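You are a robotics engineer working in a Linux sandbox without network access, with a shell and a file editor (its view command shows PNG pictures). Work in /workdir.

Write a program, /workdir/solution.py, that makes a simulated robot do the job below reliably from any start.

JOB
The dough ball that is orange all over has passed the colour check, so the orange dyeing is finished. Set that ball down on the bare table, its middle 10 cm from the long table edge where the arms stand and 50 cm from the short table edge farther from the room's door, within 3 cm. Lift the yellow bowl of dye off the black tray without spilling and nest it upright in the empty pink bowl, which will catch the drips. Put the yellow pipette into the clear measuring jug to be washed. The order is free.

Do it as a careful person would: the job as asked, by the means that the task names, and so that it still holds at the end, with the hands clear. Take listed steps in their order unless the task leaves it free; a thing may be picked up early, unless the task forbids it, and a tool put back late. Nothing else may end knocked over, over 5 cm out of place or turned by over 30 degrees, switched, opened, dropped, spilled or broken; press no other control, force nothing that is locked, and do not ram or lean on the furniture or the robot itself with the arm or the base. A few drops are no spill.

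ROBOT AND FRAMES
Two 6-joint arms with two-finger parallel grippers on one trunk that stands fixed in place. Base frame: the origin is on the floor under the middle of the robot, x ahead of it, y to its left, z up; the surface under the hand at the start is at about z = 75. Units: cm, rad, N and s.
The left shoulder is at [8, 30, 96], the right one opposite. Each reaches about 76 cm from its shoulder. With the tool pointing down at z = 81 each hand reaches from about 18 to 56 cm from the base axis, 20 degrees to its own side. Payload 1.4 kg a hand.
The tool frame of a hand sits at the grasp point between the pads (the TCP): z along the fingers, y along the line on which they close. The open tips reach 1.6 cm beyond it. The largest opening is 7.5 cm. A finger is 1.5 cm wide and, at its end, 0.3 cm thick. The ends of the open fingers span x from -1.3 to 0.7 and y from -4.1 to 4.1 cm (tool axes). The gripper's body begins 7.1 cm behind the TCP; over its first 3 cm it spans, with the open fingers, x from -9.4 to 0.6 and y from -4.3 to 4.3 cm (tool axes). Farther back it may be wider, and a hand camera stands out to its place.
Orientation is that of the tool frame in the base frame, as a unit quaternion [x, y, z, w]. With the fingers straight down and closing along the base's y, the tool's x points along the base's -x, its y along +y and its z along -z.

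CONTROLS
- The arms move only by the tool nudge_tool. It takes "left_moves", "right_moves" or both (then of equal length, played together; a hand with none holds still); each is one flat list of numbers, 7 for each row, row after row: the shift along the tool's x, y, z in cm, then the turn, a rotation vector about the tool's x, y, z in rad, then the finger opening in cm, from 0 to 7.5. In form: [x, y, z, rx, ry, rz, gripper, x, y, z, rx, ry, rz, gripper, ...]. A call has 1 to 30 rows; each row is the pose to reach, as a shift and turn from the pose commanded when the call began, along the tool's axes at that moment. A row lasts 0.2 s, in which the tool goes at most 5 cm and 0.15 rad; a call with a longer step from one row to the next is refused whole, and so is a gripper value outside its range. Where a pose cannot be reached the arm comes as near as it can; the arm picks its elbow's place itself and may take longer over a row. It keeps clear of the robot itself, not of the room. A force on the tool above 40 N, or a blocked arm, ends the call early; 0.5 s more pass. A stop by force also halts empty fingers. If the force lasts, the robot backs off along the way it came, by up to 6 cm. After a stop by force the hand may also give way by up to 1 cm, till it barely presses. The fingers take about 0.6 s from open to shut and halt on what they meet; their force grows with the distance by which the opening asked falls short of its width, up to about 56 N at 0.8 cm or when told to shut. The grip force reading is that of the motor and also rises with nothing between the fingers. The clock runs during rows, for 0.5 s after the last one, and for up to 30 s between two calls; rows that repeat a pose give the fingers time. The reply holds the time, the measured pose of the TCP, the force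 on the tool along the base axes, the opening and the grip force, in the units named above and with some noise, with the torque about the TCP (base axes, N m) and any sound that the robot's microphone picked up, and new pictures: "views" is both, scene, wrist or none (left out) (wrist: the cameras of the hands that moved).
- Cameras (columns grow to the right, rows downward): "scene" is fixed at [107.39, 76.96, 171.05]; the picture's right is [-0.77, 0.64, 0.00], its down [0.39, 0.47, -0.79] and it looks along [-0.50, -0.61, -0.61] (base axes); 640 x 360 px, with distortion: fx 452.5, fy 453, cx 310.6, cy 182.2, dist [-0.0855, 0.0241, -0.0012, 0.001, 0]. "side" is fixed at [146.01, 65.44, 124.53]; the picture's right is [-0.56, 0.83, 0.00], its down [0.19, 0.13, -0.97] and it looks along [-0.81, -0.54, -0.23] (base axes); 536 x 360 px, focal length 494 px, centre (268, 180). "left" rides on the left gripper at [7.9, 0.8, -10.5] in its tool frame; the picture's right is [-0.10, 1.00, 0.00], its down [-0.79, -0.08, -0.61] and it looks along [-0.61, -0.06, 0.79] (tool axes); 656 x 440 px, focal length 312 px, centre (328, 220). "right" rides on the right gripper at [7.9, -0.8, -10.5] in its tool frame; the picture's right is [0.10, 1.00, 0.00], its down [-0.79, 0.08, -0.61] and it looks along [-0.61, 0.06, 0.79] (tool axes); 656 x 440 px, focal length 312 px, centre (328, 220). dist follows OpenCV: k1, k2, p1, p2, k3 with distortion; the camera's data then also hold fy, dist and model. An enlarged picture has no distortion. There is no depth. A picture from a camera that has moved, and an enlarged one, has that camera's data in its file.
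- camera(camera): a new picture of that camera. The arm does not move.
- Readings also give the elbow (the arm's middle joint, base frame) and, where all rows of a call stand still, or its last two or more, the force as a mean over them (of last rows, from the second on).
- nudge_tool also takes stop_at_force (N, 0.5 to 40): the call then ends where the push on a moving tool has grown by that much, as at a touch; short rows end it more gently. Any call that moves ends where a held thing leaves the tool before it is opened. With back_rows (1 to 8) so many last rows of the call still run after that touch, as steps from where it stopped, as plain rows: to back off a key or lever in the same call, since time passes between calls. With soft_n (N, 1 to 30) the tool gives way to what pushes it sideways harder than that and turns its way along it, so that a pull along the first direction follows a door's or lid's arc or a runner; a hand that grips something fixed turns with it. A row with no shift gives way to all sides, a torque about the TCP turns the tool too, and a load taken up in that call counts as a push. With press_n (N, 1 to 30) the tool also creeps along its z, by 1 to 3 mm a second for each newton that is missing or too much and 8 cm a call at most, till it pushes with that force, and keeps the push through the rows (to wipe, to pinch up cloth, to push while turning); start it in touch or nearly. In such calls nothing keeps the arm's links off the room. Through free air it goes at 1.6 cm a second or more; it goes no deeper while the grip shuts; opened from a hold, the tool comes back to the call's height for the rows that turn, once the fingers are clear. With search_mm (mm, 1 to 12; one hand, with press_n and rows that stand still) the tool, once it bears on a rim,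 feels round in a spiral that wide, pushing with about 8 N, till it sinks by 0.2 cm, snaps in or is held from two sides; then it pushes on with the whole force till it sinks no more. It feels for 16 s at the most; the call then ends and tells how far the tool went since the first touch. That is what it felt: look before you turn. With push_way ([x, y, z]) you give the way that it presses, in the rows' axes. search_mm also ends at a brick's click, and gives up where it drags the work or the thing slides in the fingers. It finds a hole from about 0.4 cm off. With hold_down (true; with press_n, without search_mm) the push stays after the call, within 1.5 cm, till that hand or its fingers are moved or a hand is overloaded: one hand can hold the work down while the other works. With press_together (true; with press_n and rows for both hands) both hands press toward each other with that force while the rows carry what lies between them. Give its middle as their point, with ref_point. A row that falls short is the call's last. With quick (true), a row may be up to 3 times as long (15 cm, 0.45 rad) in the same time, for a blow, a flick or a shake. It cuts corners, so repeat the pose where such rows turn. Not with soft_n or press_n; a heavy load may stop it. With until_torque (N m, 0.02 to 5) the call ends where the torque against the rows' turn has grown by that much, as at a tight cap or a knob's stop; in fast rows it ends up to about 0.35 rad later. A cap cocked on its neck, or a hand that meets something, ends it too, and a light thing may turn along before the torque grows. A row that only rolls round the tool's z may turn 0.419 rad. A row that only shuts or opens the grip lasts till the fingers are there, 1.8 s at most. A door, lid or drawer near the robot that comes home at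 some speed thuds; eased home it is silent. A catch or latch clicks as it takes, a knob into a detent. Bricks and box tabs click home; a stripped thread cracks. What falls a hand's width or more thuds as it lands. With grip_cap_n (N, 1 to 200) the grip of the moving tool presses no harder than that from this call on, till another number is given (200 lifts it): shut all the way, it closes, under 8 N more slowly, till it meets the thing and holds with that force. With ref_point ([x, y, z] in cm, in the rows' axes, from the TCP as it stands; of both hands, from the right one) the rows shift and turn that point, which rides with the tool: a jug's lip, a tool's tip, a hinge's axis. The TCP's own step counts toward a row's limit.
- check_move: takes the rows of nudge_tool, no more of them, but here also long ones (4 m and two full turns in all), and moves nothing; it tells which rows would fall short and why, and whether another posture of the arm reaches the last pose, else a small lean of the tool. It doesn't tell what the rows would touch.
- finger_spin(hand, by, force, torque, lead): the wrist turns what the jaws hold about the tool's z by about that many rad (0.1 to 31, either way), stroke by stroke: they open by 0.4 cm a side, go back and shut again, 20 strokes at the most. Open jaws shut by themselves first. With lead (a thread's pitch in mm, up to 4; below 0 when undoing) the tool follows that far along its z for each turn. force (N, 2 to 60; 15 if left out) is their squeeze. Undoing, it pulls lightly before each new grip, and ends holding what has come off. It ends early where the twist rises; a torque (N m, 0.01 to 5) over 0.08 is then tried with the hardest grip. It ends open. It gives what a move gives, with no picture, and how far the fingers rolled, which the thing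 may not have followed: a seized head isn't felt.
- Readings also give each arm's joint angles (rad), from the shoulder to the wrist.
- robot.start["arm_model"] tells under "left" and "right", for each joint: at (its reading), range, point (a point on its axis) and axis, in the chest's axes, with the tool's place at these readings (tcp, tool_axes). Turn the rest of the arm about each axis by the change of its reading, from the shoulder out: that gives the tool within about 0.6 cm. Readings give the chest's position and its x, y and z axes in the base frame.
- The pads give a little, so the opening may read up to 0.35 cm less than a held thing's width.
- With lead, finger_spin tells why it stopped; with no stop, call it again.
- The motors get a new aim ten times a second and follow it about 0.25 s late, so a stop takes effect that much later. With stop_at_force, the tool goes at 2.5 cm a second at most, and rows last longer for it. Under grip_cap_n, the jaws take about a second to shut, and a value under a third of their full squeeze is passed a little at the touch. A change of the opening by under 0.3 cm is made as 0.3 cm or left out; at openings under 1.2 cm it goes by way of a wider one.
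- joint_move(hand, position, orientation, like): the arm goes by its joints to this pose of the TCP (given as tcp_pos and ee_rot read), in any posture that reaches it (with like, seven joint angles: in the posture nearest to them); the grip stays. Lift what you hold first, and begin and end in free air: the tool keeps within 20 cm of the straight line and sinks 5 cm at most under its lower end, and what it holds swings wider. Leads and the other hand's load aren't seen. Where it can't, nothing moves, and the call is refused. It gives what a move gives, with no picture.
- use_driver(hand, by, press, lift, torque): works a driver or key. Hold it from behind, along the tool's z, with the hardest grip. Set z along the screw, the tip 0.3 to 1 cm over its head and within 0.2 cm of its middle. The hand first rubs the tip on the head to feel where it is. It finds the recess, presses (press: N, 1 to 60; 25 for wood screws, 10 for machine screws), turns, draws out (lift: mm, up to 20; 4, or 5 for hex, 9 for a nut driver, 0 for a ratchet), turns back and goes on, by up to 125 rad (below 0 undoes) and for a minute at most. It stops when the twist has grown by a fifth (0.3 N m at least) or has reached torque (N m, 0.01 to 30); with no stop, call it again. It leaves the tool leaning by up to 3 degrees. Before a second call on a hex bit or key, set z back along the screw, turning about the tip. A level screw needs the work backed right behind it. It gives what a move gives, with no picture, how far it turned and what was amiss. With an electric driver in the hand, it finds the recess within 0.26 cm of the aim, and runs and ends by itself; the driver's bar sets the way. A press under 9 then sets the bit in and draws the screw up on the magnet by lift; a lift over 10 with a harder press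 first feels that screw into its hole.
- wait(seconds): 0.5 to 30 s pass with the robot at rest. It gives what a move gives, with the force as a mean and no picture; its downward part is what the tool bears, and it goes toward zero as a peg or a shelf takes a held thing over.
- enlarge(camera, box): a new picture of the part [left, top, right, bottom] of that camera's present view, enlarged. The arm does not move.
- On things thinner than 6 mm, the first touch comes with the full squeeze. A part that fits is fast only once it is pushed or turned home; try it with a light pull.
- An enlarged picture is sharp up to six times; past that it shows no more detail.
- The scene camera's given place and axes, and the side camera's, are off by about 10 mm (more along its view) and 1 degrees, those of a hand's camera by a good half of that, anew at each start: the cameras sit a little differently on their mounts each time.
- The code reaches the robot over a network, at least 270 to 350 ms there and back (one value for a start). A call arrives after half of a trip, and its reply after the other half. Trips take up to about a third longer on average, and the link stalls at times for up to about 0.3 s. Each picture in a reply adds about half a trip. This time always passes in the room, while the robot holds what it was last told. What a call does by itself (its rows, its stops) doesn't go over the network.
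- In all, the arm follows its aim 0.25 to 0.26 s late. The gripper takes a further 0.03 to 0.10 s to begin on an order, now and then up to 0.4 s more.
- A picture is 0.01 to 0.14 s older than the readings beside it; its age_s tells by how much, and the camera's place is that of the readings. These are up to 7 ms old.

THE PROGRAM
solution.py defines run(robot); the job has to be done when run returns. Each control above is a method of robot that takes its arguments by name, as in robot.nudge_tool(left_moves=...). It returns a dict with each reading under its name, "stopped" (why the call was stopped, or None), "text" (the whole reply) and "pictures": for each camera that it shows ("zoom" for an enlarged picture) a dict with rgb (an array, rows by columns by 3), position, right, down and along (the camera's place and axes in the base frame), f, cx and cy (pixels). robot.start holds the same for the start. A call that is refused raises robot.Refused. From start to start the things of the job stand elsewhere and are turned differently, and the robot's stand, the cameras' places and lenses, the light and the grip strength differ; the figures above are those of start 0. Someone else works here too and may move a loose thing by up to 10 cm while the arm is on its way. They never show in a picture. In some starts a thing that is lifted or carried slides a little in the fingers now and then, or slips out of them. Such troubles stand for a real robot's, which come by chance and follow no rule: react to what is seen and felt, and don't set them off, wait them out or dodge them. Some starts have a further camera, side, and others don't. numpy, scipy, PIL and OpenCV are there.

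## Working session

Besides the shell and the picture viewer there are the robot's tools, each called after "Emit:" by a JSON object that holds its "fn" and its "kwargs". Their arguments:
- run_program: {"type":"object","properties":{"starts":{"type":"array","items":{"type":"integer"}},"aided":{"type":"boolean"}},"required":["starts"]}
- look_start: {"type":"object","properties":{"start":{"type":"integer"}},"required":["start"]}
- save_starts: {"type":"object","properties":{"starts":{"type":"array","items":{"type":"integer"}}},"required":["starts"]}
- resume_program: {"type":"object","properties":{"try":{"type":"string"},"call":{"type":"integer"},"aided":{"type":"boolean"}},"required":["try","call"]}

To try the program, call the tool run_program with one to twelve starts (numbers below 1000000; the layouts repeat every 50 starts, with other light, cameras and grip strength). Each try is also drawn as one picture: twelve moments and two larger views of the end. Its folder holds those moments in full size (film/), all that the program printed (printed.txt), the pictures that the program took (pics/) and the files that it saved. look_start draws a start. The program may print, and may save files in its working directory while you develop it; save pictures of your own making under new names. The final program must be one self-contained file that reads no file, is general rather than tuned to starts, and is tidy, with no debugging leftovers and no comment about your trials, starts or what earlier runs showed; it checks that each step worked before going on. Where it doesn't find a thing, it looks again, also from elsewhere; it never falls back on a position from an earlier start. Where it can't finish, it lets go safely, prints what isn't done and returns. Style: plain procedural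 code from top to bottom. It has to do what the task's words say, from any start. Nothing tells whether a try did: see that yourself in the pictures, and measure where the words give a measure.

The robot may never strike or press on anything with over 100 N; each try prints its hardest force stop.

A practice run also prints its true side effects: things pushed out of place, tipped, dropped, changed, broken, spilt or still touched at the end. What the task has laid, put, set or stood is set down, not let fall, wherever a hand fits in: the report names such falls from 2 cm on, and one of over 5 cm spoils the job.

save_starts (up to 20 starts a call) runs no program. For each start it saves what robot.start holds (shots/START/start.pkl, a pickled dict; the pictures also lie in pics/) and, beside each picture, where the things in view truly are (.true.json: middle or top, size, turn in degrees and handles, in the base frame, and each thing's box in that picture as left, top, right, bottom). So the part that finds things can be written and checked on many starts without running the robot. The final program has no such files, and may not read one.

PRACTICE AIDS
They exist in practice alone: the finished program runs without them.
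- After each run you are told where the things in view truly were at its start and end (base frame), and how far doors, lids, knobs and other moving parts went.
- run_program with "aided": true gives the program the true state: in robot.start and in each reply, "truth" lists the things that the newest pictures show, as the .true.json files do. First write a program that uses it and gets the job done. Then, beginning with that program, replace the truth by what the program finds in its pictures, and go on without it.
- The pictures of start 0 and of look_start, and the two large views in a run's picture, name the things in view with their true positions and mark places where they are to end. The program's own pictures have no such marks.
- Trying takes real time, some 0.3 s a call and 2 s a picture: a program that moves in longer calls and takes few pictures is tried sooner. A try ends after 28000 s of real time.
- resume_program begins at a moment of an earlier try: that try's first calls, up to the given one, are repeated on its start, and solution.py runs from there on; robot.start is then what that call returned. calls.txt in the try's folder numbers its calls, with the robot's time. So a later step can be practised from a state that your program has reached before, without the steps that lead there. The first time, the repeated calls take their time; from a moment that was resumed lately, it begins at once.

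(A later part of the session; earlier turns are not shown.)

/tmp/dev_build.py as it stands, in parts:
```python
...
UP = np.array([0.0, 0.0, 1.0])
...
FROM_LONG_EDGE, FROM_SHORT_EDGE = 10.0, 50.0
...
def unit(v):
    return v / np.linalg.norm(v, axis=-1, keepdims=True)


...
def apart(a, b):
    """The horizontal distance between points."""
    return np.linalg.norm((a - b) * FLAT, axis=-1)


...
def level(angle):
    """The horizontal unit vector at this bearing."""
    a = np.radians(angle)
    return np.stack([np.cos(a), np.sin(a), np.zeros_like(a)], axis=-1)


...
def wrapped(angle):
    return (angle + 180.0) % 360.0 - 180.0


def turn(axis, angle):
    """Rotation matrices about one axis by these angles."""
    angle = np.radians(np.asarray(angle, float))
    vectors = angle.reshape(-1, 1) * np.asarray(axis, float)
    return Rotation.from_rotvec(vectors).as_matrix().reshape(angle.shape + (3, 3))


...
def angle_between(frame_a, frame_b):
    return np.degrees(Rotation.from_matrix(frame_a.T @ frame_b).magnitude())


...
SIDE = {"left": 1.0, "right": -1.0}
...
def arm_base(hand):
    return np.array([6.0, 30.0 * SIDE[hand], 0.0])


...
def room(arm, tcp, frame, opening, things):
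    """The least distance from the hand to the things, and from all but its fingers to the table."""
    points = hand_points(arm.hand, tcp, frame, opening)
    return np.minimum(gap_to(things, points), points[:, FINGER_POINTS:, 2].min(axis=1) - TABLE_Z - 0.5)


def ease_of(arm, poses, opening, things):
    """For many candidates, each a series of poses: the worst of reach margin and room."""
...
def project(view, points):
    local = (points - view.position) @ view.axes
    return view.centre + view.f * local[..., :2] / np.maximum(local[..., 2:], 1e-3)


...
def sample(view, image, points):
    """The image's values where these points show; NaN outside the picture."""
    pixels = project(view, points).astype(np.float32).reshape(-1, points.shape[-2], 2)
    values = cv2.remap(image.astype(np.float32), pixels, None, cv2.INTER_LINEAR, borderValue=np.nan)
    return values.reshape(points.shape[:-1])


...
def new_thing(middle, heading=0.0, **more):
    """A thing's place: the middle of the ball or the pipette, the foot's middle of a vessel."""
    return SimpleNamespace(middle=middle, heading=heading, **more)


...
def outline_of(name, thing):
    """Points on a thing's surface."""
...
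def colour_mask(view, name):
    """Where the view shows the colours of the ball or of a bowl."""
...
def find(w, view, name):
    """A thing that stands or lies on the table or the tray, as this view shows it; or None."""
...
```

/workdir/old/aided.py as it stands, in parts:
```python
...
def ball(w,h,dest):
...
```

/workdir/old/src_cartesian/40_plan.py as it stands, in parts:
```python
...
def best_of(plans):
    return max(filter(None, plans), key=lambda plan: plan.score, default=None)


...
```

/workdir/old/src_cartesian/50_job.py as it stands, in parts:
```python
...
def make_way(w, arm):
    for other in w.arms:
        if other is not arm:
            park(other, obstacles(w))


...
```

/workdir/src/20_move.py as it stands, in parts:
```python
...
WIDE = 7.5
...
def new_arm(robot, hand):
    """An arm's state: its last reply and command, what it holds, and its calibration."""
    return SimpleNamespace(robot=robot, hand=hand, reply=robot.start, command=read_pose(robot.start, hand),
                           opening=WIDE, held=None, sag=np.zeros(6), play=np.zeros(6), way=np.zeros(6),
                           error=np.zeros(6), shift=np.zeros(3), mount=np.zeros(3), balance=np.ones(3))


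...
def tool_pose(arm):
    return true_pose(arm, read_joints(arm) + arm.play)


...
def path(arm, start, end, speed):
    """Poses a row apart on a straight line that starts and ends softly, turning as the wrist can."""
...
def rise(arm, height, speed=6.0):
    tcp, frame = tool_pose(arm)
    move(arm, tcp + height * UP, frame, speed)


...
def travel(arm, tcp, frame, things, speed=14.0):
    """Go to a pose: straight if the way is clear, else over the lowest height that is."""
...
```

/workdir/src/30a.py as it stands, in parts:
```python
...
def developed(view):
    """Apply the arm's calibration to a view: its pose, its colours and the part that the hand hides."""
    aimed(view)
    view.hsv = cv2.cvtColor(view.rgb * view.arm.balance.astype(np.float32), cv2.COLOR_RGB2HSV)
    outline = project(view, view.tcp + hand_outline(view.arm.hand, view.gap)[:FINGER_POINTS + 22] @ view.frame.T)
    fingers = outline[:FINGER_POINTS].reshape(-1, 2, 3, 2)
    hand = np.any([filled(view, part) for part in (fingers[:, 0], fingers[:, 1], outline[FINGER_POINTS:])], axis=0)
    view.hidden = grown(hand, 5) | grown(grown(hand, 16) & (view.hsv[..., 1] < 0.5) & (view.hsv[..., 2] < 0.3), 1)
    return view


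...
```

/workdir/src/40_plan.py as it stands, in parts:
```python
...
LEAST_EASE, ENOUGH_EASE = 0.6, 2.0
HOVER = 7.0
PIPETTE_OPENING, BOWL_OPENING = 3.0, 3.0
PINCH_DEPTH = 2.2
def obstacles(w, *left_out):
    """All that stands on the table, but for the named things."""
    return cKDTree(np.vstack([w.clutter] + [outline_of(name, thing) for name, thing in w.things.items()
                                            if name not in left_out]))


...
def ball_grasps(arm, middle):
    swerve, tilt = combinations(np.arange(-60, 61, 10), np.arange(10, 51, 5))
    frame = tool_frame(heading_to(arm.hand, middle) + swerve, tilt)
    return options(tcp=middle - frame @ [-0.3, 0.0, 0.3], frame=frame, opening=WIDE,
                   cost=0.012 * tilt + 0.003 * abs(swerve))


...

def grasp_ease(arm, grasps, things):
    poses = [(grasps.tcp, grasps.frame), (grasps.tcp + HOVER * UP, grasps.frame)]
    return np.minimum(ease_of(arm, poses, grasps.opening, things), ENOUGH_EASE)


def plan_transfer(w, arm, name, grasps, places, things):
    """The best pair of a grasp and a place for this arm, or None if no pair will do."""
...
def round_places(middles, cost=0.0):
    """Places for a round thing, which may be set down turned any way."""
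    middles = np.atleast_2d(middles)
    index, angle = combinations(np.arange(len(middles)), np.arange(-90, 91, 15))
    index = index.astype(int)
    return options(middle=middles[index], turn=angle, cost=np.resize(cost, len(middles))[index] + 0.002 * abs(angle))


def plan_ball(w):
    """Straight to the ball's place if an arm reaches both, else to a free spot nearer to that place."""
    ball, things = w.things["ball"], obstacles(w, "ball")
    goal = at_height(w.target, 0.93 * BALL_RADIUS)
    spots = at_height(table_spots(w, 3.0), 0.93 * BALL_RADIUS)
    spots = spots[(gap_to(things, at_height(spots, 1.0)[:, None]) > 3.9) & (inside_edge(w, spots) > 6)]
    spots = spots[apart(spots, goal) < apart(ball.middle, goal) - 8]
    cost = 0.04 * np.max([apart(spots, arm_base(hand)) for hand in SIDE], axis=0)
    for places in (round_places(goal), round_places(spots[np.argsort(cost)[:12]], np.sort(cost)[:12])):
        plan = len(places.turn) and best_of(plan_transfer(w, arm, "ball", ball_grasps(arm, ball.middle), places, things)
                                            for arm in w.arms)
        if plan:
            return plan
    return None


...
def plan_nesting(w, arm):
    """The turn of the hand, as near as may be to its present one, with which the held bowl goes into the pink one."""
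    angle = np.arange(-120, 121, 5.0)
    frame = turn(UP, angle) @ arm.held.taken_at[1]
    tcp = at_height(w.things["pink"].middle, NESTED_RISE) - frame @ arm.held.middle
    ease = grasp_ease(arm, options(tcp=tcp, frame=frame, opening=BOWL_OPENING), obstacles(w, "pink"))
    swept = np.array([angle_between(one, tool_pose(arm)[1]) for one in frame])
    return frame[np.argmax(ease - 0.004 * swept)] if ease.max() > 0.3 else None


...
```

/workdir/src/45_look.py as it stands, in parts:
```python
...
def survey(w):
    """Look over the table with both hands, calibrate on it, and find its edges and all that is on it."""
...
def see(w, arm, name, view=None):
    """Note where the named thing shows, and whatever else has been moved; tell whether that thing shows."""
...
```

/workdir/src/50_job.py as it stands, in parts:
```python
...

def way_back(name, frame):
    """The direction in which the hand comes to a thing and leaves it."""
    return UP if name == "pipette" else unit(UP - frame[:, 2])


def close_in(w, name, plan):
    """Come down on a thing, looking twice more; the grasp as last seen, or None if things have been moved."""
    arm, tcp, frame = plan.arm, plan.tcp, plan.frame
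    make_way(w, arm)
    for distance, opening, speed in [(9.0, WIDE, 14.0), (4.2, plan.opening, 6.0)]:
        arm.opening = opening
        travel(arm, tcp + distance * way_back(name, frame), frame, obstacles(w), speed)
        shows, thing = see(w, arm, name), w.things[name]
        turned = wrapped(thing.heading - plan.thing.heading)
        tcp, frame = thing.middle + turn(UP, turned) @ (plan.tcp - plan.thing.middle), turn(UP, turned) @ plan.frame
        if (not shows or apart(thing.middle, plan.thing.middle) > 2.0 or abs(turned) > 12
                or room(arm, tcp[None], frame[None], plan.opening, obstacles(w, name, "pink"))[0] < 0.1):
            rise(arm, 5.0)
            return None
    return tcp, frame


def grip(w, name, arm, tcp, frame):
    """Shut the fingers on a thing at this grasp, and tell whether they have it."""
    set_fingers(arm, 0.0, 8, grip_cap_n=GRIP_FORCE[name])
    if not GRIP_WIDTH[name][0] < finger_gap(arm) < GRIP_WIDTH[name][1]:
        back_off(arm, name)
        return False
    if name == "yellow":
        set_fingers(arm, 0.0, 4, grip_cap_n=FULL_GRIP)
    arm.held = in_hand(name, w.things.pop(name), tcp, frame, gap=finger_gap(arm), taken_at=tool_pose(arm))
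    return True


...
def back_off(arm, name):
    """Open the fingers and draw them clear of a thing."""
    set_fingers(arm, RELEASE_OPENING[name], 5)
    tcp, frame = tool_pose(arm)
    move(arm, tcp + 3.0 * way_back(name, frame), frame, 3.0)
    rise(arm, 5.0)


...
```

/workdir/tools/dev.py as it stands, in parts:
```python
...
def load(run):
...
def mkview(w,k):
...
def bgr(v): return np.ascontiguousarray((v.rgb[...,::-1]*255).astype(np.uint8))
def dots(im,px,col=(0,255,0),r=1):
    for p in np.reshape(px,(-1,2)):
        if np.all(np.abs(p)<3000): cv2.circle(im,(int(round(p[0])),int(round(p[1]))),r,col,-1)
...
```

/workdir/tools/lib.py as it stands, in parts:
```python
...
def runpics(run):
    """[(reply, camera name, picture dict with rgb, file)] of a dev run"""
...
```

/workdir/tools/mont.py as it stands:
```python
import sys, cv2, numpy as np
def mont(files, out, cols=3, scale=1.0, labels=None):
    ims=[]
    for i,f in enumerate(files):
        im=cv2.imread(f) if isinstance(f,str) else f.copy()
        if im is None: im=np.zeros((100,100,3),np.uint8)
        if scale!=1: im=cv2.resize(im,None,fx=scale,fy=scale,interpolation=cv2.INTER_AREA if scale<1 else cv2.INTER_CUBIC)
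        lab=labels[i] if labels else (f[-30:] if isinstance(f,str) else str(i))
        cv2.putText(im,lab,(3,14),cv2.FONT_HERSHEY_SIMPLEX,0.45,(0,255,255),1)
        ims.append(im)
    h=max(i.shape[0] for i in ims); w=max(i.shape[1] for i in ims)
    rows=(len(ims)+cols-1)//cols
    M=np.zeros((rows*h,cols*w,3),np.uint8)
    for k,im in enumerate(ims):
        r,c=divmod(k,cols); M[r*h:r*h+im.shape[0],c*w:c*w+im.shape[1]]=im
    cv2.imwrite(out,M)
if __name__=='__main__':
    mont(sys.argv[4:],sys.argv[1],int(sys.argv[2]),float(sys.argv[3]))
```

```bash
cd /workdir; cat > tools/pic.py <<'E'
import sys; sys.path.insert(0,'/workdir/tools')
import lib
from mont import mont
# usage: pic.py out cols scale run:n ...
ims=[];labs=[]
for a in sys.argv[4:]:
    run,ns=a.split(':'); P=lib.runpics(run)
    for n in ns.split(','):
        r,c,p,f=[x for x in P if x[0]['n']==int(n)][0]; ims.append(f); labs.append(run+':'+n+' '+r['chain'][-30:])
mont(ims,sys.argv[1],int(sys.argv[2]),float(sys.argv[3]),labs)
E
python3 tools/pic.py /tmp/a.png 2 1 011_start7:30 011_start13:79,81,88
```

```text
(no output)
```

View /tmp/a.png

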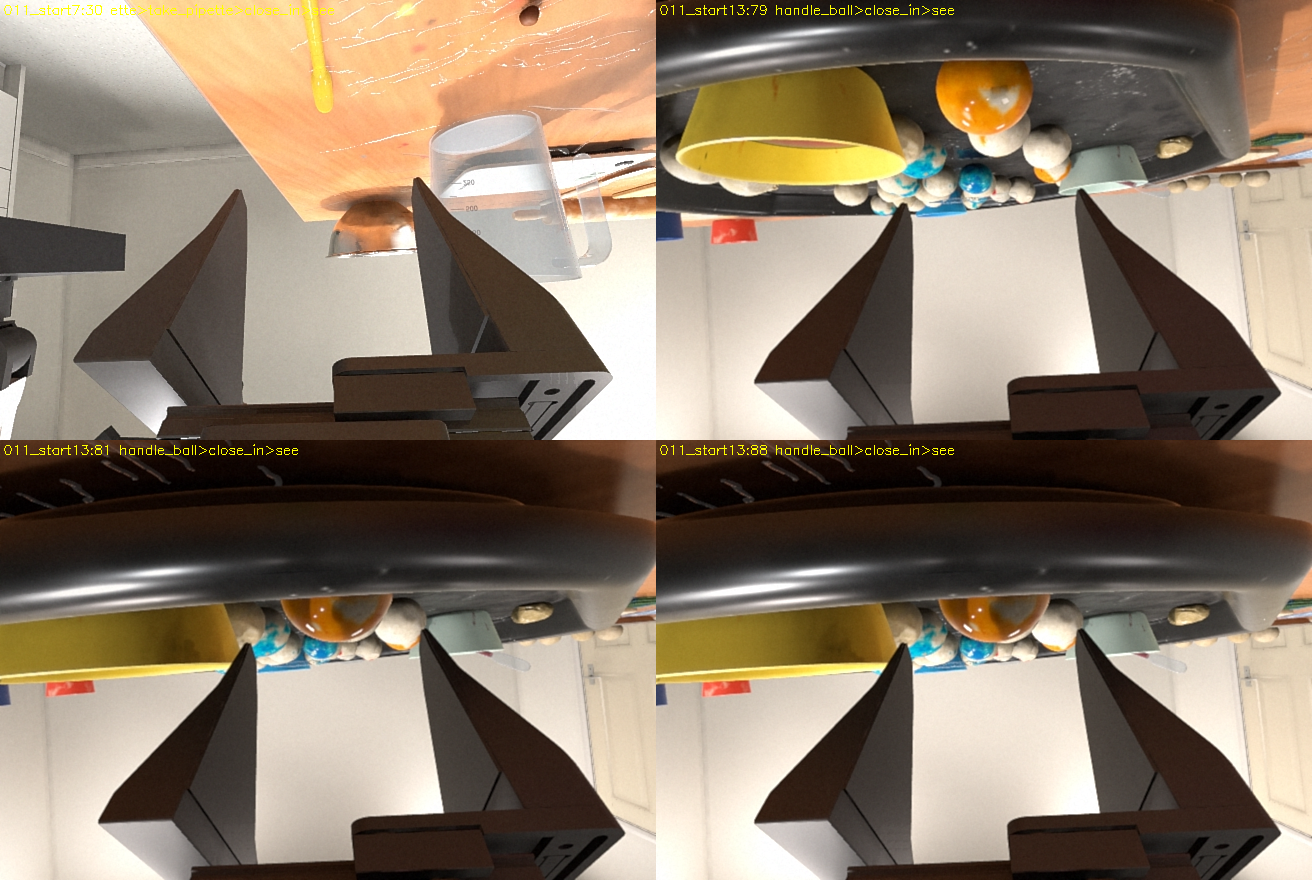

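```bash
cd /workdir; cat > tools/rp.py <<'E'
# replay of pictures of full runs (009+)
import sys; sys.path.insert(0,'/workdir/tools')
import dev
from dev import *
exec(compile(open('/workdir/src/45_look.py').read(),'45_look','exec'),dev.__dict__)
exec(compile(open('/workdir/src/50_job.py').read(),'50_job','exec'),dev.__dict__)
from dev import *
def world(run):
    w=load(run); A,w.table,w.clutter=pickle.load(open(f'/workdir/runs/{run}/survey.pkl','rb'))
    for a,x in zip(w.arms,A): a.mount,a.error,a.balance,a.shift=x
    w.target=w.table.corner+FROM_LONG_EDGE*w.table.inward+FROM_SHORT_EDGE*w.table.along
    return w
def at(w,n):
    k=[i for i,x in enumerate(w.pics) if x[0]['n']==n][0]; v=mkview(w,k); r=w.pics[k][0]
    w.things={a:new_thing(*b) for a,b in r['things'].items()}
    for a in w.arms: a.held=None
    if r['held']: v.arm.held=SimpleNamespace(**r['held'])
    v.n=n
    return v
E
cat > /tmp/t1.py <<'E'
import sys; sys.path.insert(0,'/workdir/tools')
from rp import *
w=world('011_start7'); v=at(w,30)
print(v.position, find(w,v,'pipette'))
hue,s,val=np.moveaxis(v.hsv,-1,0)
for p in [(320,85),(315,30),(280,80),(250,60),(360,60),(400,150)]: print(p,v.hsv[p[1],p[0]],v.rgb[p[1],p[0]])
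y=np.clip((hue-33)/5,-1,1); y[(hue>66)|(s<0.35)|(val<0.15)]=-1
im=bgr(v); dots(im,project(v,outline_of('pipette',w.things['pipette'])))
ims=[im,cv2.cvtColor((127+127*y).astype(np.uint8),cv2.COLOR_GRAY2BGR)]
w=world('011_start13'); v=at(w,81); print(find(w,v,'ball'))
im=bgr(v); dots(im,project(v,outline_of('ball',w.things['ball'])))
ims+=[im,cv2.cvtColor(colour_mask(v,'ball').astype(np.uint8)*255,cv2.COLOR_GRAY2BGR)]
mont(ims,'/tmp/a.png',2)
E
python3 /tmp/t1.py; python3 tools/summ.py 011
```

```text
011_start1 target[0.4 0. ] wash:- rela:r5.32 wash:r ball:l0.75 bowl:l1.73 | err jug0.6 yel0.5 pin0.3 bal0.3 pip0.7 | settle 0.38 tilt 2.0 pink moved [-0.2 -0.2] yz 79.6
011_start10 target[ 0.3 -0.2] wash:r ball:l-1.51 ball:r1.7 bowl:l1.61 | err jug0.2 yel0.6 pin0.3 bal0.4 pip0.8 | settle 0.29 tilt 3.0 pink moved [-0.3  0.1] yz 79.3
011_start12 target[0.4 0.4] wash:- rela:l5.42 wash:r ball:l0.76 bowl:l1.73 | err jug0.3 yel0.7 pin0.3 bal0.5 pip0.5 | settle 0.29 tilt 2.0 pink moved [-0.3 -0.1] yz 79.3
011_start13 target[ 0.4 -0. ] wash:- rela:l5.01 wash:r ball:l0.11 no-ball ball:l0.19 no-ball ball:l0.13 bowl:l1.73 | err jug0.9 yel0.7 pin0.3 bal0.5 pip0.7 | settle 0.30 tilt 2.0 pink moved [-0.6  0. ] yz 79.6
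011_start3 target[ 0.4 -0. ] wash:r ball:l-0.05 bowl:l1.61 | err jug0.3 yel0.5 pin0.4 bal0.4 pip0.7 | settle 0.50 tilt 2.0 pink moved [-0.7 -0.4] yz 79.4
011_start4 target[0.4 0.2] wash:r ball:l0.31 bowl:l1.73 | err jug1.3 yel0.9 pin0.6 bal0.4 pip0.2 | settle 0.28 tilt 2.0 pink moved [0.8 0.1] yz 79.6
011_start7 target[0.4 0.5] wash:- rela:l3.93 no-pipette wash:- rela:l3.92 no-pipette wash:- rela:l3.91 no-pipette wash:- rela:l3.93 no-pipette wash:- rela:l3.91 no-pipette wash:- rela:l3.92 no-pipette ball:l-1.5 ball:r1.58 bowl:l1.48 wash:- rela:l3.88 no-pipette wash:- rela:l3.9 no-pipette wash:- rela:l3.93 no-pipette wash:- rela:l3.94 no-pipette wash:- rela:l3.9 no-pipette wash:- rela:l3.91 no-pipette | err jug0.1 yel0.7 pin0.5 bal0.3 pip0.3 | settle 0.23 tilt 2.0 pink moved [-0.7 -0.4] yz 79.3
011_start8 target[0.1 0.1] wash:- rela:r5.39 wash:r ball:l-1.28 ball:r1.7 bowl:l1.6 | err jug0.9 yel0.5 pin0.3 bal0.4 pip0.6 | settle 0.25 tilt 3.0 pink moved [-0.3  0.2] yz 79.5Traceback (most recent call last):
  File "/tmp/t1.py", line 3, in <module>
    w=world('011_start7'); v=at(w,30)
  File "/workdir/tools/rp.py", line 9, in world
    w=load(run); A,w.table,w.clutter=pickle.load(open(f'/workdir/runs/{run}/survey.pkl','rb'))
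  File "/workdir/tools/dev.py", line 22, in load
    if T: true_world(w.true,T)
          ~~~~~~~~~~^^^^^^^^^^
  File "<string>", line 24, in true_world
  File "<string>", line 6, in true_things
AttributeError: 'tuple' object has no attribute 'get'
```

View /tmp/a.png

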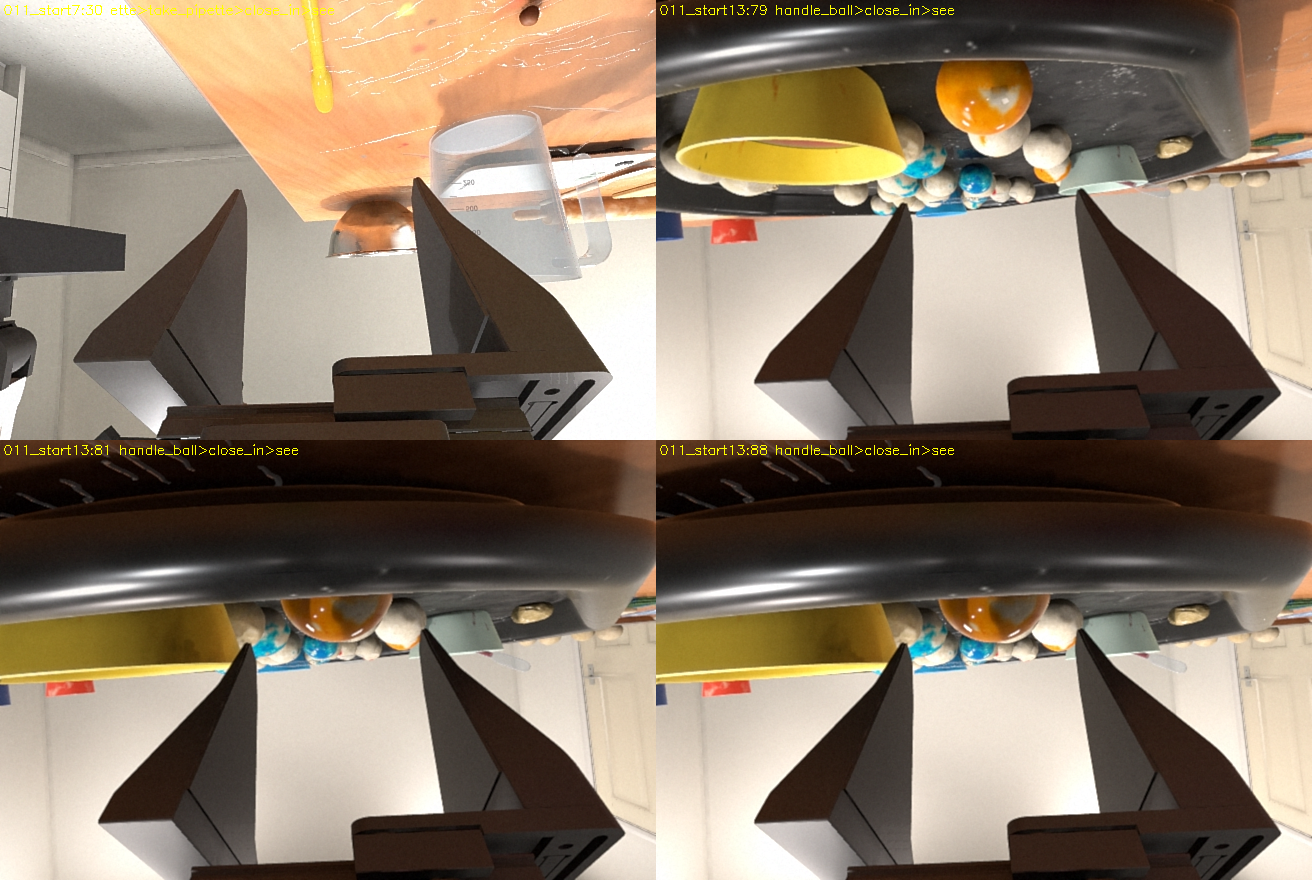

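```bash
cd /workdir; sed -i 's/\bNAMES\b/TRUE_NAMES/g' src/30_truth.py; python3 /tmp/t1.py
```

```text
[53.99 10.09 87.36] None
(320, 85) [47.67  0.67  1.01] [0.99 0.87 0.34]
(315, 30) [49.9   0.62  1.01] [0.98 0.9  0.39]
(280, 80) [32.56  0.47  1.02] [1.   0.8  0.56]
(250, 60) [32.74  0.46  1.02] [1.   0.81 0.57]
(360, 60) [30.95  0.47  1.02] [1.   0.79 0.55]
(400, 150) [25.74  0.54  1.02] [1.   0.71 0.48]
None
```

View /tmp/a.png

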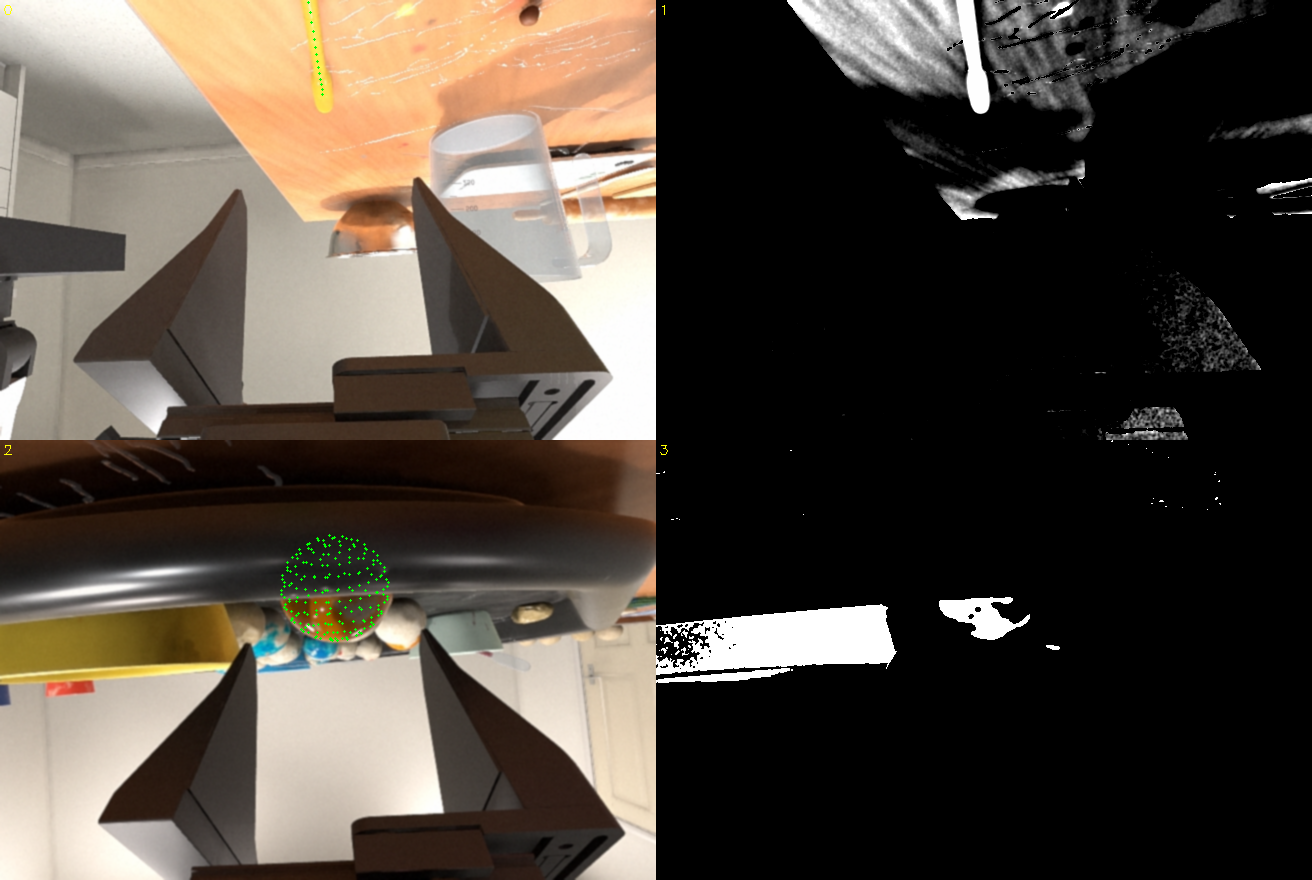

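```bash
cd /workdir; cat > /tmp/t2.py <<'E'
import sys; sys.path.insert(0,'/workdir/tools')
from rp import *
for run in sorted(os.path.basename(x) for x in glob.glob('/workdir/runs/011_*')+glob.glob('/workdir/runs/009_*')):
    w=world(run); seen=0
    for r,c,p,f in w.pics:
        if 'pipette' not in r['things'] or 'pipette' not in r['chain'] or seen>5: continue
        v=at(w,r['n']); t=w.things['pipette']; seen+=1
        f_=find(w,v,'pipette'); t=f_ or t
        s=np.linspace(-5,7,40)[:,None]; line=t.middle+s*level(t.heading)+0.025*s*UP
        rgb=v.rgb*v.arm.balance; bg=np.where(v.hidden,np.nan,rgb[...,2]/(rgb[...,1]+1e-3)); hue=np.where(v.hidden,np.nan,v.hsv[...,0])
        side=np.vstack([line+d*level(t.heading+90) for d in (-2,-1.4,1.4,2)])
        P=lambda im,pts,q: np.nanpercentile(sample(v,im,pts[None]),q)
        print(run[4:],r['n'],c[0],'%.2f'%(f_.score if f_ else 0),'pip b/g',P(bg,line,[10,50,90]),'hue',P(hue,line,[10,50,90]).round(),'| wood b/g',P(bg,side,[5,50]),'hue',P(hue,side,[50,95]).round(),'red',P(v.rgb[...,0],side,[50,95]))
E
python3 /tmp/t2.py 2>&1 | cut -c1-170
```

```text
start0 26 l 0.91 pip b/g [0.4  0.46 0.51] hue [40. 40. 41.] | wood b/g [0.64 0.66] hue [23. 24.] red [0.92 0.94]
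start0 28 l 0.63 pip b/g [0.43 0.52 0.83] hue [37. 40. 42.] | wood b/g [0.68 0.74] hue [22. 23.] red [0.96 1.  ]
start0 30 l 0.88 pip b/g [0.37 0.58 0.73] hue [40. 42. 43.] | wood b/g [0.59 0.72] hue [22. 23.] red [0.95 0.99]
start0 45 r 0.95 pip b/g [0.32 0.37 0.43] hue [41. 42. 43.] | wood b/g [0.59 0.62] hue [23. 24.] red [0.68 0.75]
start0 48 r 0.92 pip b/g [0.33 0.39 0.52] hue [40. 42. 43.] | wood b/g [0.62 0.66] hue [22. 23.] red [0.74 0.78]
start0 50 r 0.95 pip b/g [0.32 0.37 0.61] hue [39. 42. 43.] | wood b/g [0.62 0.67] hue [22. 23.] red [0.76 0.81]
start11 26 r 0.95 pip b/g [0.32 0.35 0.37] hue [41. 42. 43.] | wood b/g [0.6  0.62] hue [23. 23.] red [0.74 0.8 ]
start11 29 r 0.98 pip b/g [0.22 0.24 0.27] hue [45. 45. 46.] | wood b/g [0.56 0.59] hue [22. 23.] red [0.47 0.6 ]
start11 31 r 0.98 pip b/g [0.21 0.23 0.26] hue [44. 46. 46.] | wood b/g [0.55 0.58] hue [22. 23.] red [0.43 0.72]
start1 26 l 0.84 pip b/g [0.43 0.47 0.57] hue [39. 39. 40.] | wood b/g [0.64 0.72] hue [21. 23.] red [0.84 0.89]
start1 30 r 0.96 pip b/g [0.29 0.31 0.35] hue [43. 43. 45.] | wood b/g [0.6  0.77] hue [22. 26.] red [0.66 0.83]
start1 32 r 0.98 pip b/g [0.28 0.3  0.33] hue [43. 44. 45.] | wood b/g [0.59 0.75] hue [22. 27.] red [0.59 0.88]
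start1 47 r 0.95 pip b/g [0.34 0.36 0.4 ] hue [41. 42. 42.] | wood b/g [0.61 0.62] hue [23. 24.] red [0.88 0.92]
start1 50 r 0.92 pip b/g [0.33 0.38 0.44] hue [42. 42. 43.] | wood b/g [0.62 0.66] hue [22. 24.] red [0.87 0.91]
start1 52 r 0.84 pip b/g [0.31 0.37 0.42] hue [42. 43. 43.] | wood b/g [0.61 0.67] hue [22. 24.] red [0.81 0.85]
start10 26 l 0.89 pip b/g [0.43 0.47 0.49] hue [40. 41. 41.] | wood b/g [0.62 0.65] hue [23. 24.] red [0.87 0.89]
start10 30 r 0.98 pip b/g [0.25 0.28 0.31] hue [44. 45. 45.] | wood b/g [0.58 0.61] hue [22. 23.] red [0.58 0.61]
start10 32 r 0.96 pip b/g [0.24 0.26 0.29] hue [44. 45. 46.] | wood b/g [0.57 0.61] hue [22. 23.] red [0.55 0.58]
start12 26 l 0.83 pip b/g [0.34 0.39 0.44] hue [42. 43. 43.] | wood b/g [0.62 0.64] hue [23. 24.] red [0.71 0.75]
start12 28 l 0.88 pip b/g [0.3  0.36 0.4 ] hue [42. 43. 44.] | wood b/g [0.59 0.64] hue [23. 24.] red [0.73 0.78]
start12 30 l 0.92 pip b/g [0.32 0.38 0.48] hue [42. 43. 43.] | wood b/g [0.59 0.64] hue [23. 23.] red [0.68 0.77]
start12 44 l 0.90 pip b/g [0.43 0.45 0.52] hue [40. 41. 42.] | wood b/g [0.62 0.64] hue [23. 24.] red [0.72 0.74]
start12 48 r 0.95 pip b/g [0.23 0.25 0.28] hue [44. 45. 45.] | wood b/g [0.55 0.59] hue [22. 23.] red [0.51 0.54]
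start12 50 r 0.84 pip b/g [0.24 0.26 0.28] hue [44. 45. 46.] | wood b/g [0.56 0.6 ] hue [22. 23.] red [0.61 0.65]
start13 26 l 0.83 pip b/g [0.47 0.48 0.54] hue [41. 41. 42.] | wood b/g [0.64 0.67] hue [23. 24.] red [0.94 0.98]
start13 28 l 0.88 pip b/g [0.41 0.5  0.58] hue [40. 41. 43.] | wood b/g [0.65 0.67] hue [23. 24.] red [0.86 0.87]
start13 30 l 0.93 pip b/g [0.34 0.43 0.68] hue [40. 43. 44.] | wood b/g [0.64 0.67] hue [23. 23.] red [0.93 0.97]
start13 48 r 0.95 pip b/g [0.34 0.39 0.45] hue [41. 42. 42.] | wood b/g [0.6  0.64] hue [23. 23.] red [0.83 0.87]
start13 51 r 0.92 pip b/g [0.35 0.38 0.53] hue [41. 42. 43.] | wood b/g [0.63 0.67] hue [22. 23.] red [0.91 0.94]
start13 53 r 0.96 pip b/g [0.32 0.37 0.51] hue [41. 42. 43.] | wood b/g [0.63 0.67] hue [22. 23.] red [0.84 0.86]
start3 26 r 0.93 pip b/g [0.33 0.36 0.38] hue [41. 42. 43.] | wood b/g [0.61 0.63] hue [22. 23.] red [0.68 0.73]
start3 29 r 0.98 pip b/g [0.23 0.25 0.29] hue [44. 46. 46.] | wood b/g [0.57 0.61] hue [22. 24.] red [0.42 0.61]
start3 31 r 0.99 pip b/g [0.23 0.26 0.3 ] hue [44. 45. 46.] | wood b/g [0.58 0.62] hue [22. 24.] red [0.63 0.7 ]
start4 26 r 0.95 pip b/g [0.33 0.37 0.43] hue [41. 42. 42.] | wood b/g [0.6  0.62] hue [23. 24.] red [0.87 0.9 ]
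start4 29 r 0.93 pip b/g [0.34 0.38 0.41] hue [42. 42. 43.] | wood b/g [0.63 0.67] hue [22. 23.] red [0.96 0.98]
start4 31 r 0.93 pip b/g [0.32 0.36 0.42] hue [42. 42. 43.] | wood b/g [0.63 0.68] hue [22. 23.] red [0.87 0.91]
start7 26 r 0.92 pip b/g [0.33 0.36 0.39] hue [40. 41. 42.] | wood b/g [0.6  0.63] hue [23. 24.] red [0.78 0.82]
start7 30 l 0.00 pip b/g [0.32 0.38 0.57] hue [49. 51. 53.] | wood b/g [0.67 0.69] hue [32. 36.] red [1. 1.]
start7 35 r 0.92 pip b/g [0.34 0.36 0.4 ] hue [40. 41. 42.] | wood b/g [0.6  0.63] hue [23. 24.] red [0.83 0.87]
start7 39 l 0.00 pip b/g [0.35 0.38 0.59] hue [57. 58. 58.] | wood b/g [0.67 0.7 ] hue [47. 55.] red [1. 1.]
start7 44 r 0.93 pip b/g [0.34 0.36 0.4 ] hue [40. 41. 42.] | wood b/g [0.6  0.62] hue [23. 24.] red [0.77 0.81]
start7 48 l 0.00 pip b/g [0.33 0.37 0.56] hue [52. 55. 56.] | wood b/g [0.66 0.7 ] hue [36. 41.] red [1. 1.]
start8 26 r 0.88 pip b/g [0.33 0.35 0.39] hue [41. 42. 43.] | wood b/g [0.59 0.62] hue [22. 23.] red [0.69 0.74]
start8 28 r 0.95 pip b/g [0.27 0.29 0.35] hue [43. 44. 45.] | wood b/g [0.58 0.61] hue [22. 23.] red [0.7  0.76]
start8 30 r 0.97 pip b/g [0.25 0.28 0.38] hue [43. 44. 45.] | wood b/g [0.58 0.6 ] hue [22. 23.] red [0.69 0.78]
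start8 44 r 0.94 pip b/g [0.37 0.42 0.51] hue [40. 41. 42.] | wood b/g [0.6  0.63] hue [22. 23.] red [0.74 0.79]
start8 47 r 0.88 pip b/g [0.34 0.38 0.51] hue [40. 42. 42.] | wood b/g [0.61 0.65] hue [22. 23.] red [0.78 0.81]
start8 49 r 0.91 pip b/g [0.32 0.36 0.42] hue [41. 42. 43.] | wood b/g [0.61 0.65] hue [22. 23.] red [0.74 0.77]
```

```bash
cd /workdir; python3 tools/plans.py $(seq 0 39) > /tmp/plans_old.txt 2>&1; python3 - <<'E'
import re
def sub(f,a,b):
    s=open(f).read(); assert s.count(a)==1,(f,a,s.count(a)); open(f,'w').write(s.replace(a,b))
sub('src/30a.py','''    view.hsv = cv2.cvtColor(view.rgb * view.arm.balance.astype(np.float32), cv2.COLOR_RGB2HSV)
''','''    rgb = view.rgb * view.arm.balance.astype(np.float32)
    overlit_wood = (view.rgb[..., 0] > 0.97) & (abs(rgb[..., 2] - 0.7 * rgb[..., 1]) < 0.1 * rgb[..., 1])
    rgb[overlit_wood, 0] = np.maximum(rgb[overlit_wood, 0], 1.47 * rgb[overlit_wood, 1])
    view.hsv = cv2.cvtColor(rgb, cv2.COLOR_RGB2HSV)
''')
sub('src/20_move.py','''    """An arm's state: its last reply and command, what it holds, and its calibration."""''','''    """An arm's state: its last reply and command, what it holds, its failed grasps and its calibration."""''')
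sub('src/20_move.py','''opening=WIDE, held=None, sag=''','''opening=WIDE, held=None, failed=[], sag=''')
sub('src/40_plan.py','''HOVER = 7.0
''','''HOVER, FAR_LOOK, NEAR_LOOK = 7.0, 9.0, 4.2
''')
sub('src/40_plan.py','''def grasp_ease(arm, grasps, things):
    poses = [(grasps.tcp, grasps.frame), (grasps.tcp + HOVER * UP, grasps.frame)]
    return np.minimum(ease_of(arm, poses, grasps.opening, things), ENOUGH_EASE)
''','''def way_back(frame):
    """The direction in which the hand comes to a thing and leaves it."""
    return unit(UP - frame[..., 2])


def grasp_ease(arm, grasps, things):
    """The ease of each grasp and of the ways to and from it; a grasp like a failed one counts less."""
    poses = [(grasps.tcp + way, grasps.frame) for way in (0.0, HOVER * UP, FAR_LOOK * way_back(grasps.frame))]
    ease = np.minimum(ease_of(arm, poses, grasps.opening, things), ENOUGH_EASE)
    for tcp, frame in arm.failed:
        ease -= 0.4 * ((apart(grasps.tcp, tcp) < 2.0) & (angle_between(frame, grasps.frame) < 12))
    return ease
''')
sub('src/40_plan.py','''    """Straight to the ball's place if an arm reaches both, else to a free spot nearer to that place."""''','''    """Straight to the ball's place if an arm reaches both with ease, else to a free spot nearer to that place."""''')
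sub('src/40_plan.py','''    cost = 0.04 * np.max([apart(spots, arm_base(hand)) for hand in SIDE], axis=0)
    for places in (round_places(goal), round_places(spots[np.argsort(cost)[:12]], np.sort(cost)[:12])):
        plan = len(places.turn) and best_of(plan_transfer(w, arm, "ball", ball_grasps(arm, ball.middle), places, things)
                                            for arm in w.arms)
        if plan:
            return plan
    return None
''','''    cost = np.maximum(0.04 * np.max([apart(spots, arm_base(hand)) for hand in SIDE], axis=0) - 1.0, 1.0)
    best = np.argsort(cost)[:12]
    places = round_places(np.vstack([goal, spots[best]]), np.append(0.0, cost[best]))
    return best_of(plan_transfer(w, arm, "ball", ball_grasps(arm, ball.middle), places, things) for arm in w.arms)
''')
sub('src/40_plan.py','''    swept = np.array([angle_between(one, tool_pose(arm)[1]) for one in frame])
    return frame[np.argmax(ease - 0.004 * swept)] if ease.max() > 0.3 else None
''','''    return frame[np.argmax(ease - 0.004 * angle_between(tool_pose(arm)[1], frame))] if ease.max() > 0.3 else None
''')
s=open('src/50_job.py').read()
a=s.index('def way_back'); b=s.index('def grip(')
s=s[:a]+'''def close_in(w, name, plan):
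    """Come down on a thing, looking twice more; the grasp as last seen, or None if things have been moved."""
    arm, tcp, frame = plan.arm, plan.tcp, plan.frame
    make_way(w, arm)
    for step, distance in enumerate([FAR_LOOK, NEAR_LOOK, FAR_LOOK]):
        arm.opening = plan.opening if step else WIDE
        travel(arm, tcp + distance * way_back(frame), frame, obstacles(w), 6.0 if step else 14.0)
        shows, thing = see(w, arm, name), w.things[name]
        turned = wrapped(thing.heading - plan.thing.heading)
        tcp, frame = thing.middle + turn(UP, turned) @ (plan.tcp - plan.thing.middle), turn(UP, turned) @ plan.frame
        if (not shows and distance == FAR_LOOK or apart(thing.middle, plan.thing.middle) > 2.0 or abs(turned) > 12
                or room(arm, tcp[None], frame[None], plan.opening, obstacles(w, name, "pink"))[0] < 0.1):
            break
        if shows and step:
            return tcp, frame
    arm.failed.append((plan.tcp, plan.frame))
    rise(arm, 5.0)
    return None


'''+s[b:]
s=s.replace('way_back(name, frame)','way_back(frame)')
s=s.replace('''        back_off(arm, name)
        return False
''','''        arm.failed.append((tcp, frame))
        back_off(arm, name)
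        return False
''')
open('src/50_job.py','w').write(s)
E
python3 tools/plans.py $(seq 0 39) > /tmp/plans_new.txt 2>&1; paste -d'\n' <(sed 's/([0-9.]*s)//g; s/off.*: //; s/low\[[^]]*\]//' /tmp/plans_old.txt) <(sed 's/([0-9.]*s)//g; s/off.*: //; s/low\[[^]]*\]//' /tmp/plans_new.txt) | cut -c1-200
```

```text
Traceback (most recent call last):
Traceback (most recent call last):
  File "/workdir/tools/plans.py", line 14, in <module>
  File "/workdir/tools/plans.py", line 14, in <module>
    w=world; t=time.time()
  File "/workdir/tools/plans.py", line 10, in world
  File "/workdir/tools/plans.py", line 10, in world
    true_world(w,T); return w
  File "<string>", line 24, in true_world
  File "<string>", line 24, in true_world
  File "<string>", line 19, in true_clutter
  File "<string>", line 19, in true_clutter
NameError: name 'outline_of' is not defined
NameError: name 'outline_of' is not defined
```

```bash
cd /workdir; cat src/30_truth.py; cp solution.py /tmp/sol_old.py
```

```text
# ---------------------------------------------------------------- truth stubs
TRUE_NAMES = {'all-orange dough ball': 'ball', 'yellow pipette': 'pipette', 'measuring jug': 'jug'}
def true_things(truth):
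    out = {}
    for t in truth:
        n = TRUE_NAMES.get(t['name']); c = np.array(t['centre'], float)
        if t['name'] == 'plastic bowl': n = 'yellow' if t['size'][0] > 11.75 else 'pink'
        if n is None or n == 'pink' and c[1] > 55: continue
        if n == 'jug': c = at_height(c - 1.5 * level(float(t['yaw'])), 0.0)
        if n in ('yellow', 'pink'): c = c - 2.72 * UP
        out[n] = SimpleNamespace(middle=c, heading=float(t['yaw']) if n == 'pipette' else 0.0, tilt=0.0)
    return out
def true_clutter(o):
    V = np.array([(72,-12),(58,3),(55.5,10),(54.7,17),(55,23),(56.3,29.5),(70,45)], float) + o[:2]; out = []
    for a, b in zip(V, V[1:]):
        n = unit(np.array([b[1]-a[1], a[0]-b[0]]))
        for t in np.arange(0, 1, 0.6/np.linalg.norm(b-a)):
            for d, z in ((0,76),(0,77.2),(0,78.3),(.7,79),(1.5,79.2),(2.3,78.8),(3,77.7),(3.7,76.5)): out.append([*(a+t*(b-a)+d*n), z])
    balls = [outline_of('ball', SimpleNamespace(middle=np.array(c)+o)) for c in ((70.5,22,77.4),(72.5,13.2,77.4),(73,2.1,77.6),(77.2,14.9,77.5))]
    return np.vstack([out, *balls, np.array([(50.1,7.9,75.7),(51.3,9.8,75.7),(59.4,-4.1,75.7),(50.8,18.2,75.5)]) + o])
def true_world(w, truth):
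    o = (np.array([t for t in truth if t['name'] == 'craft table'][0]['centre']) - [102, 20, 0]) * FLAT
    w.corner, w.inward, w.along = np.array([40, -72, 75.]) + o, np.array([1., 0, 0]), np.array([0, 1., 0])
    w.target = w.corner + 10 * w.inward + 50 * w.along; w.clutter = true_clutter(o); w.things.update(true_things(truth))
SURVEY = {"right": [(-35, 28, 25, 10), (0, 27, 27, 8), (35, 32, 27, 10), (25, 44, 25, 15), (-5, 42, 25, 15)],
          "left": [(10, 27, 25, 8), (-30, 32, 27, 10), (-22, 44, 25, 15), (5, 42, 25, 15)]}
def survey(w):
    true_world(w, w.arms[0].robot.start['truth'])
    for arm in w.arms: rise(arm, 9, 10)
    for arm in w.arms:
        for spec in SURVEY[arm.hand]:
            move(arm, *lookout(arm.hand, *spec), 14); see(w, arm, 'ball')
        park(arm, obstacles(w))
    return True
def see(w, arm, name, held=False):
    r = arm.robot.camera(camera=arm.hand); seen = true_things(r['truth'])
    if 'pipette' in seen and name != 'pipette': del seen['pipette']
    w.things.update(seen)
    return name in seen
```

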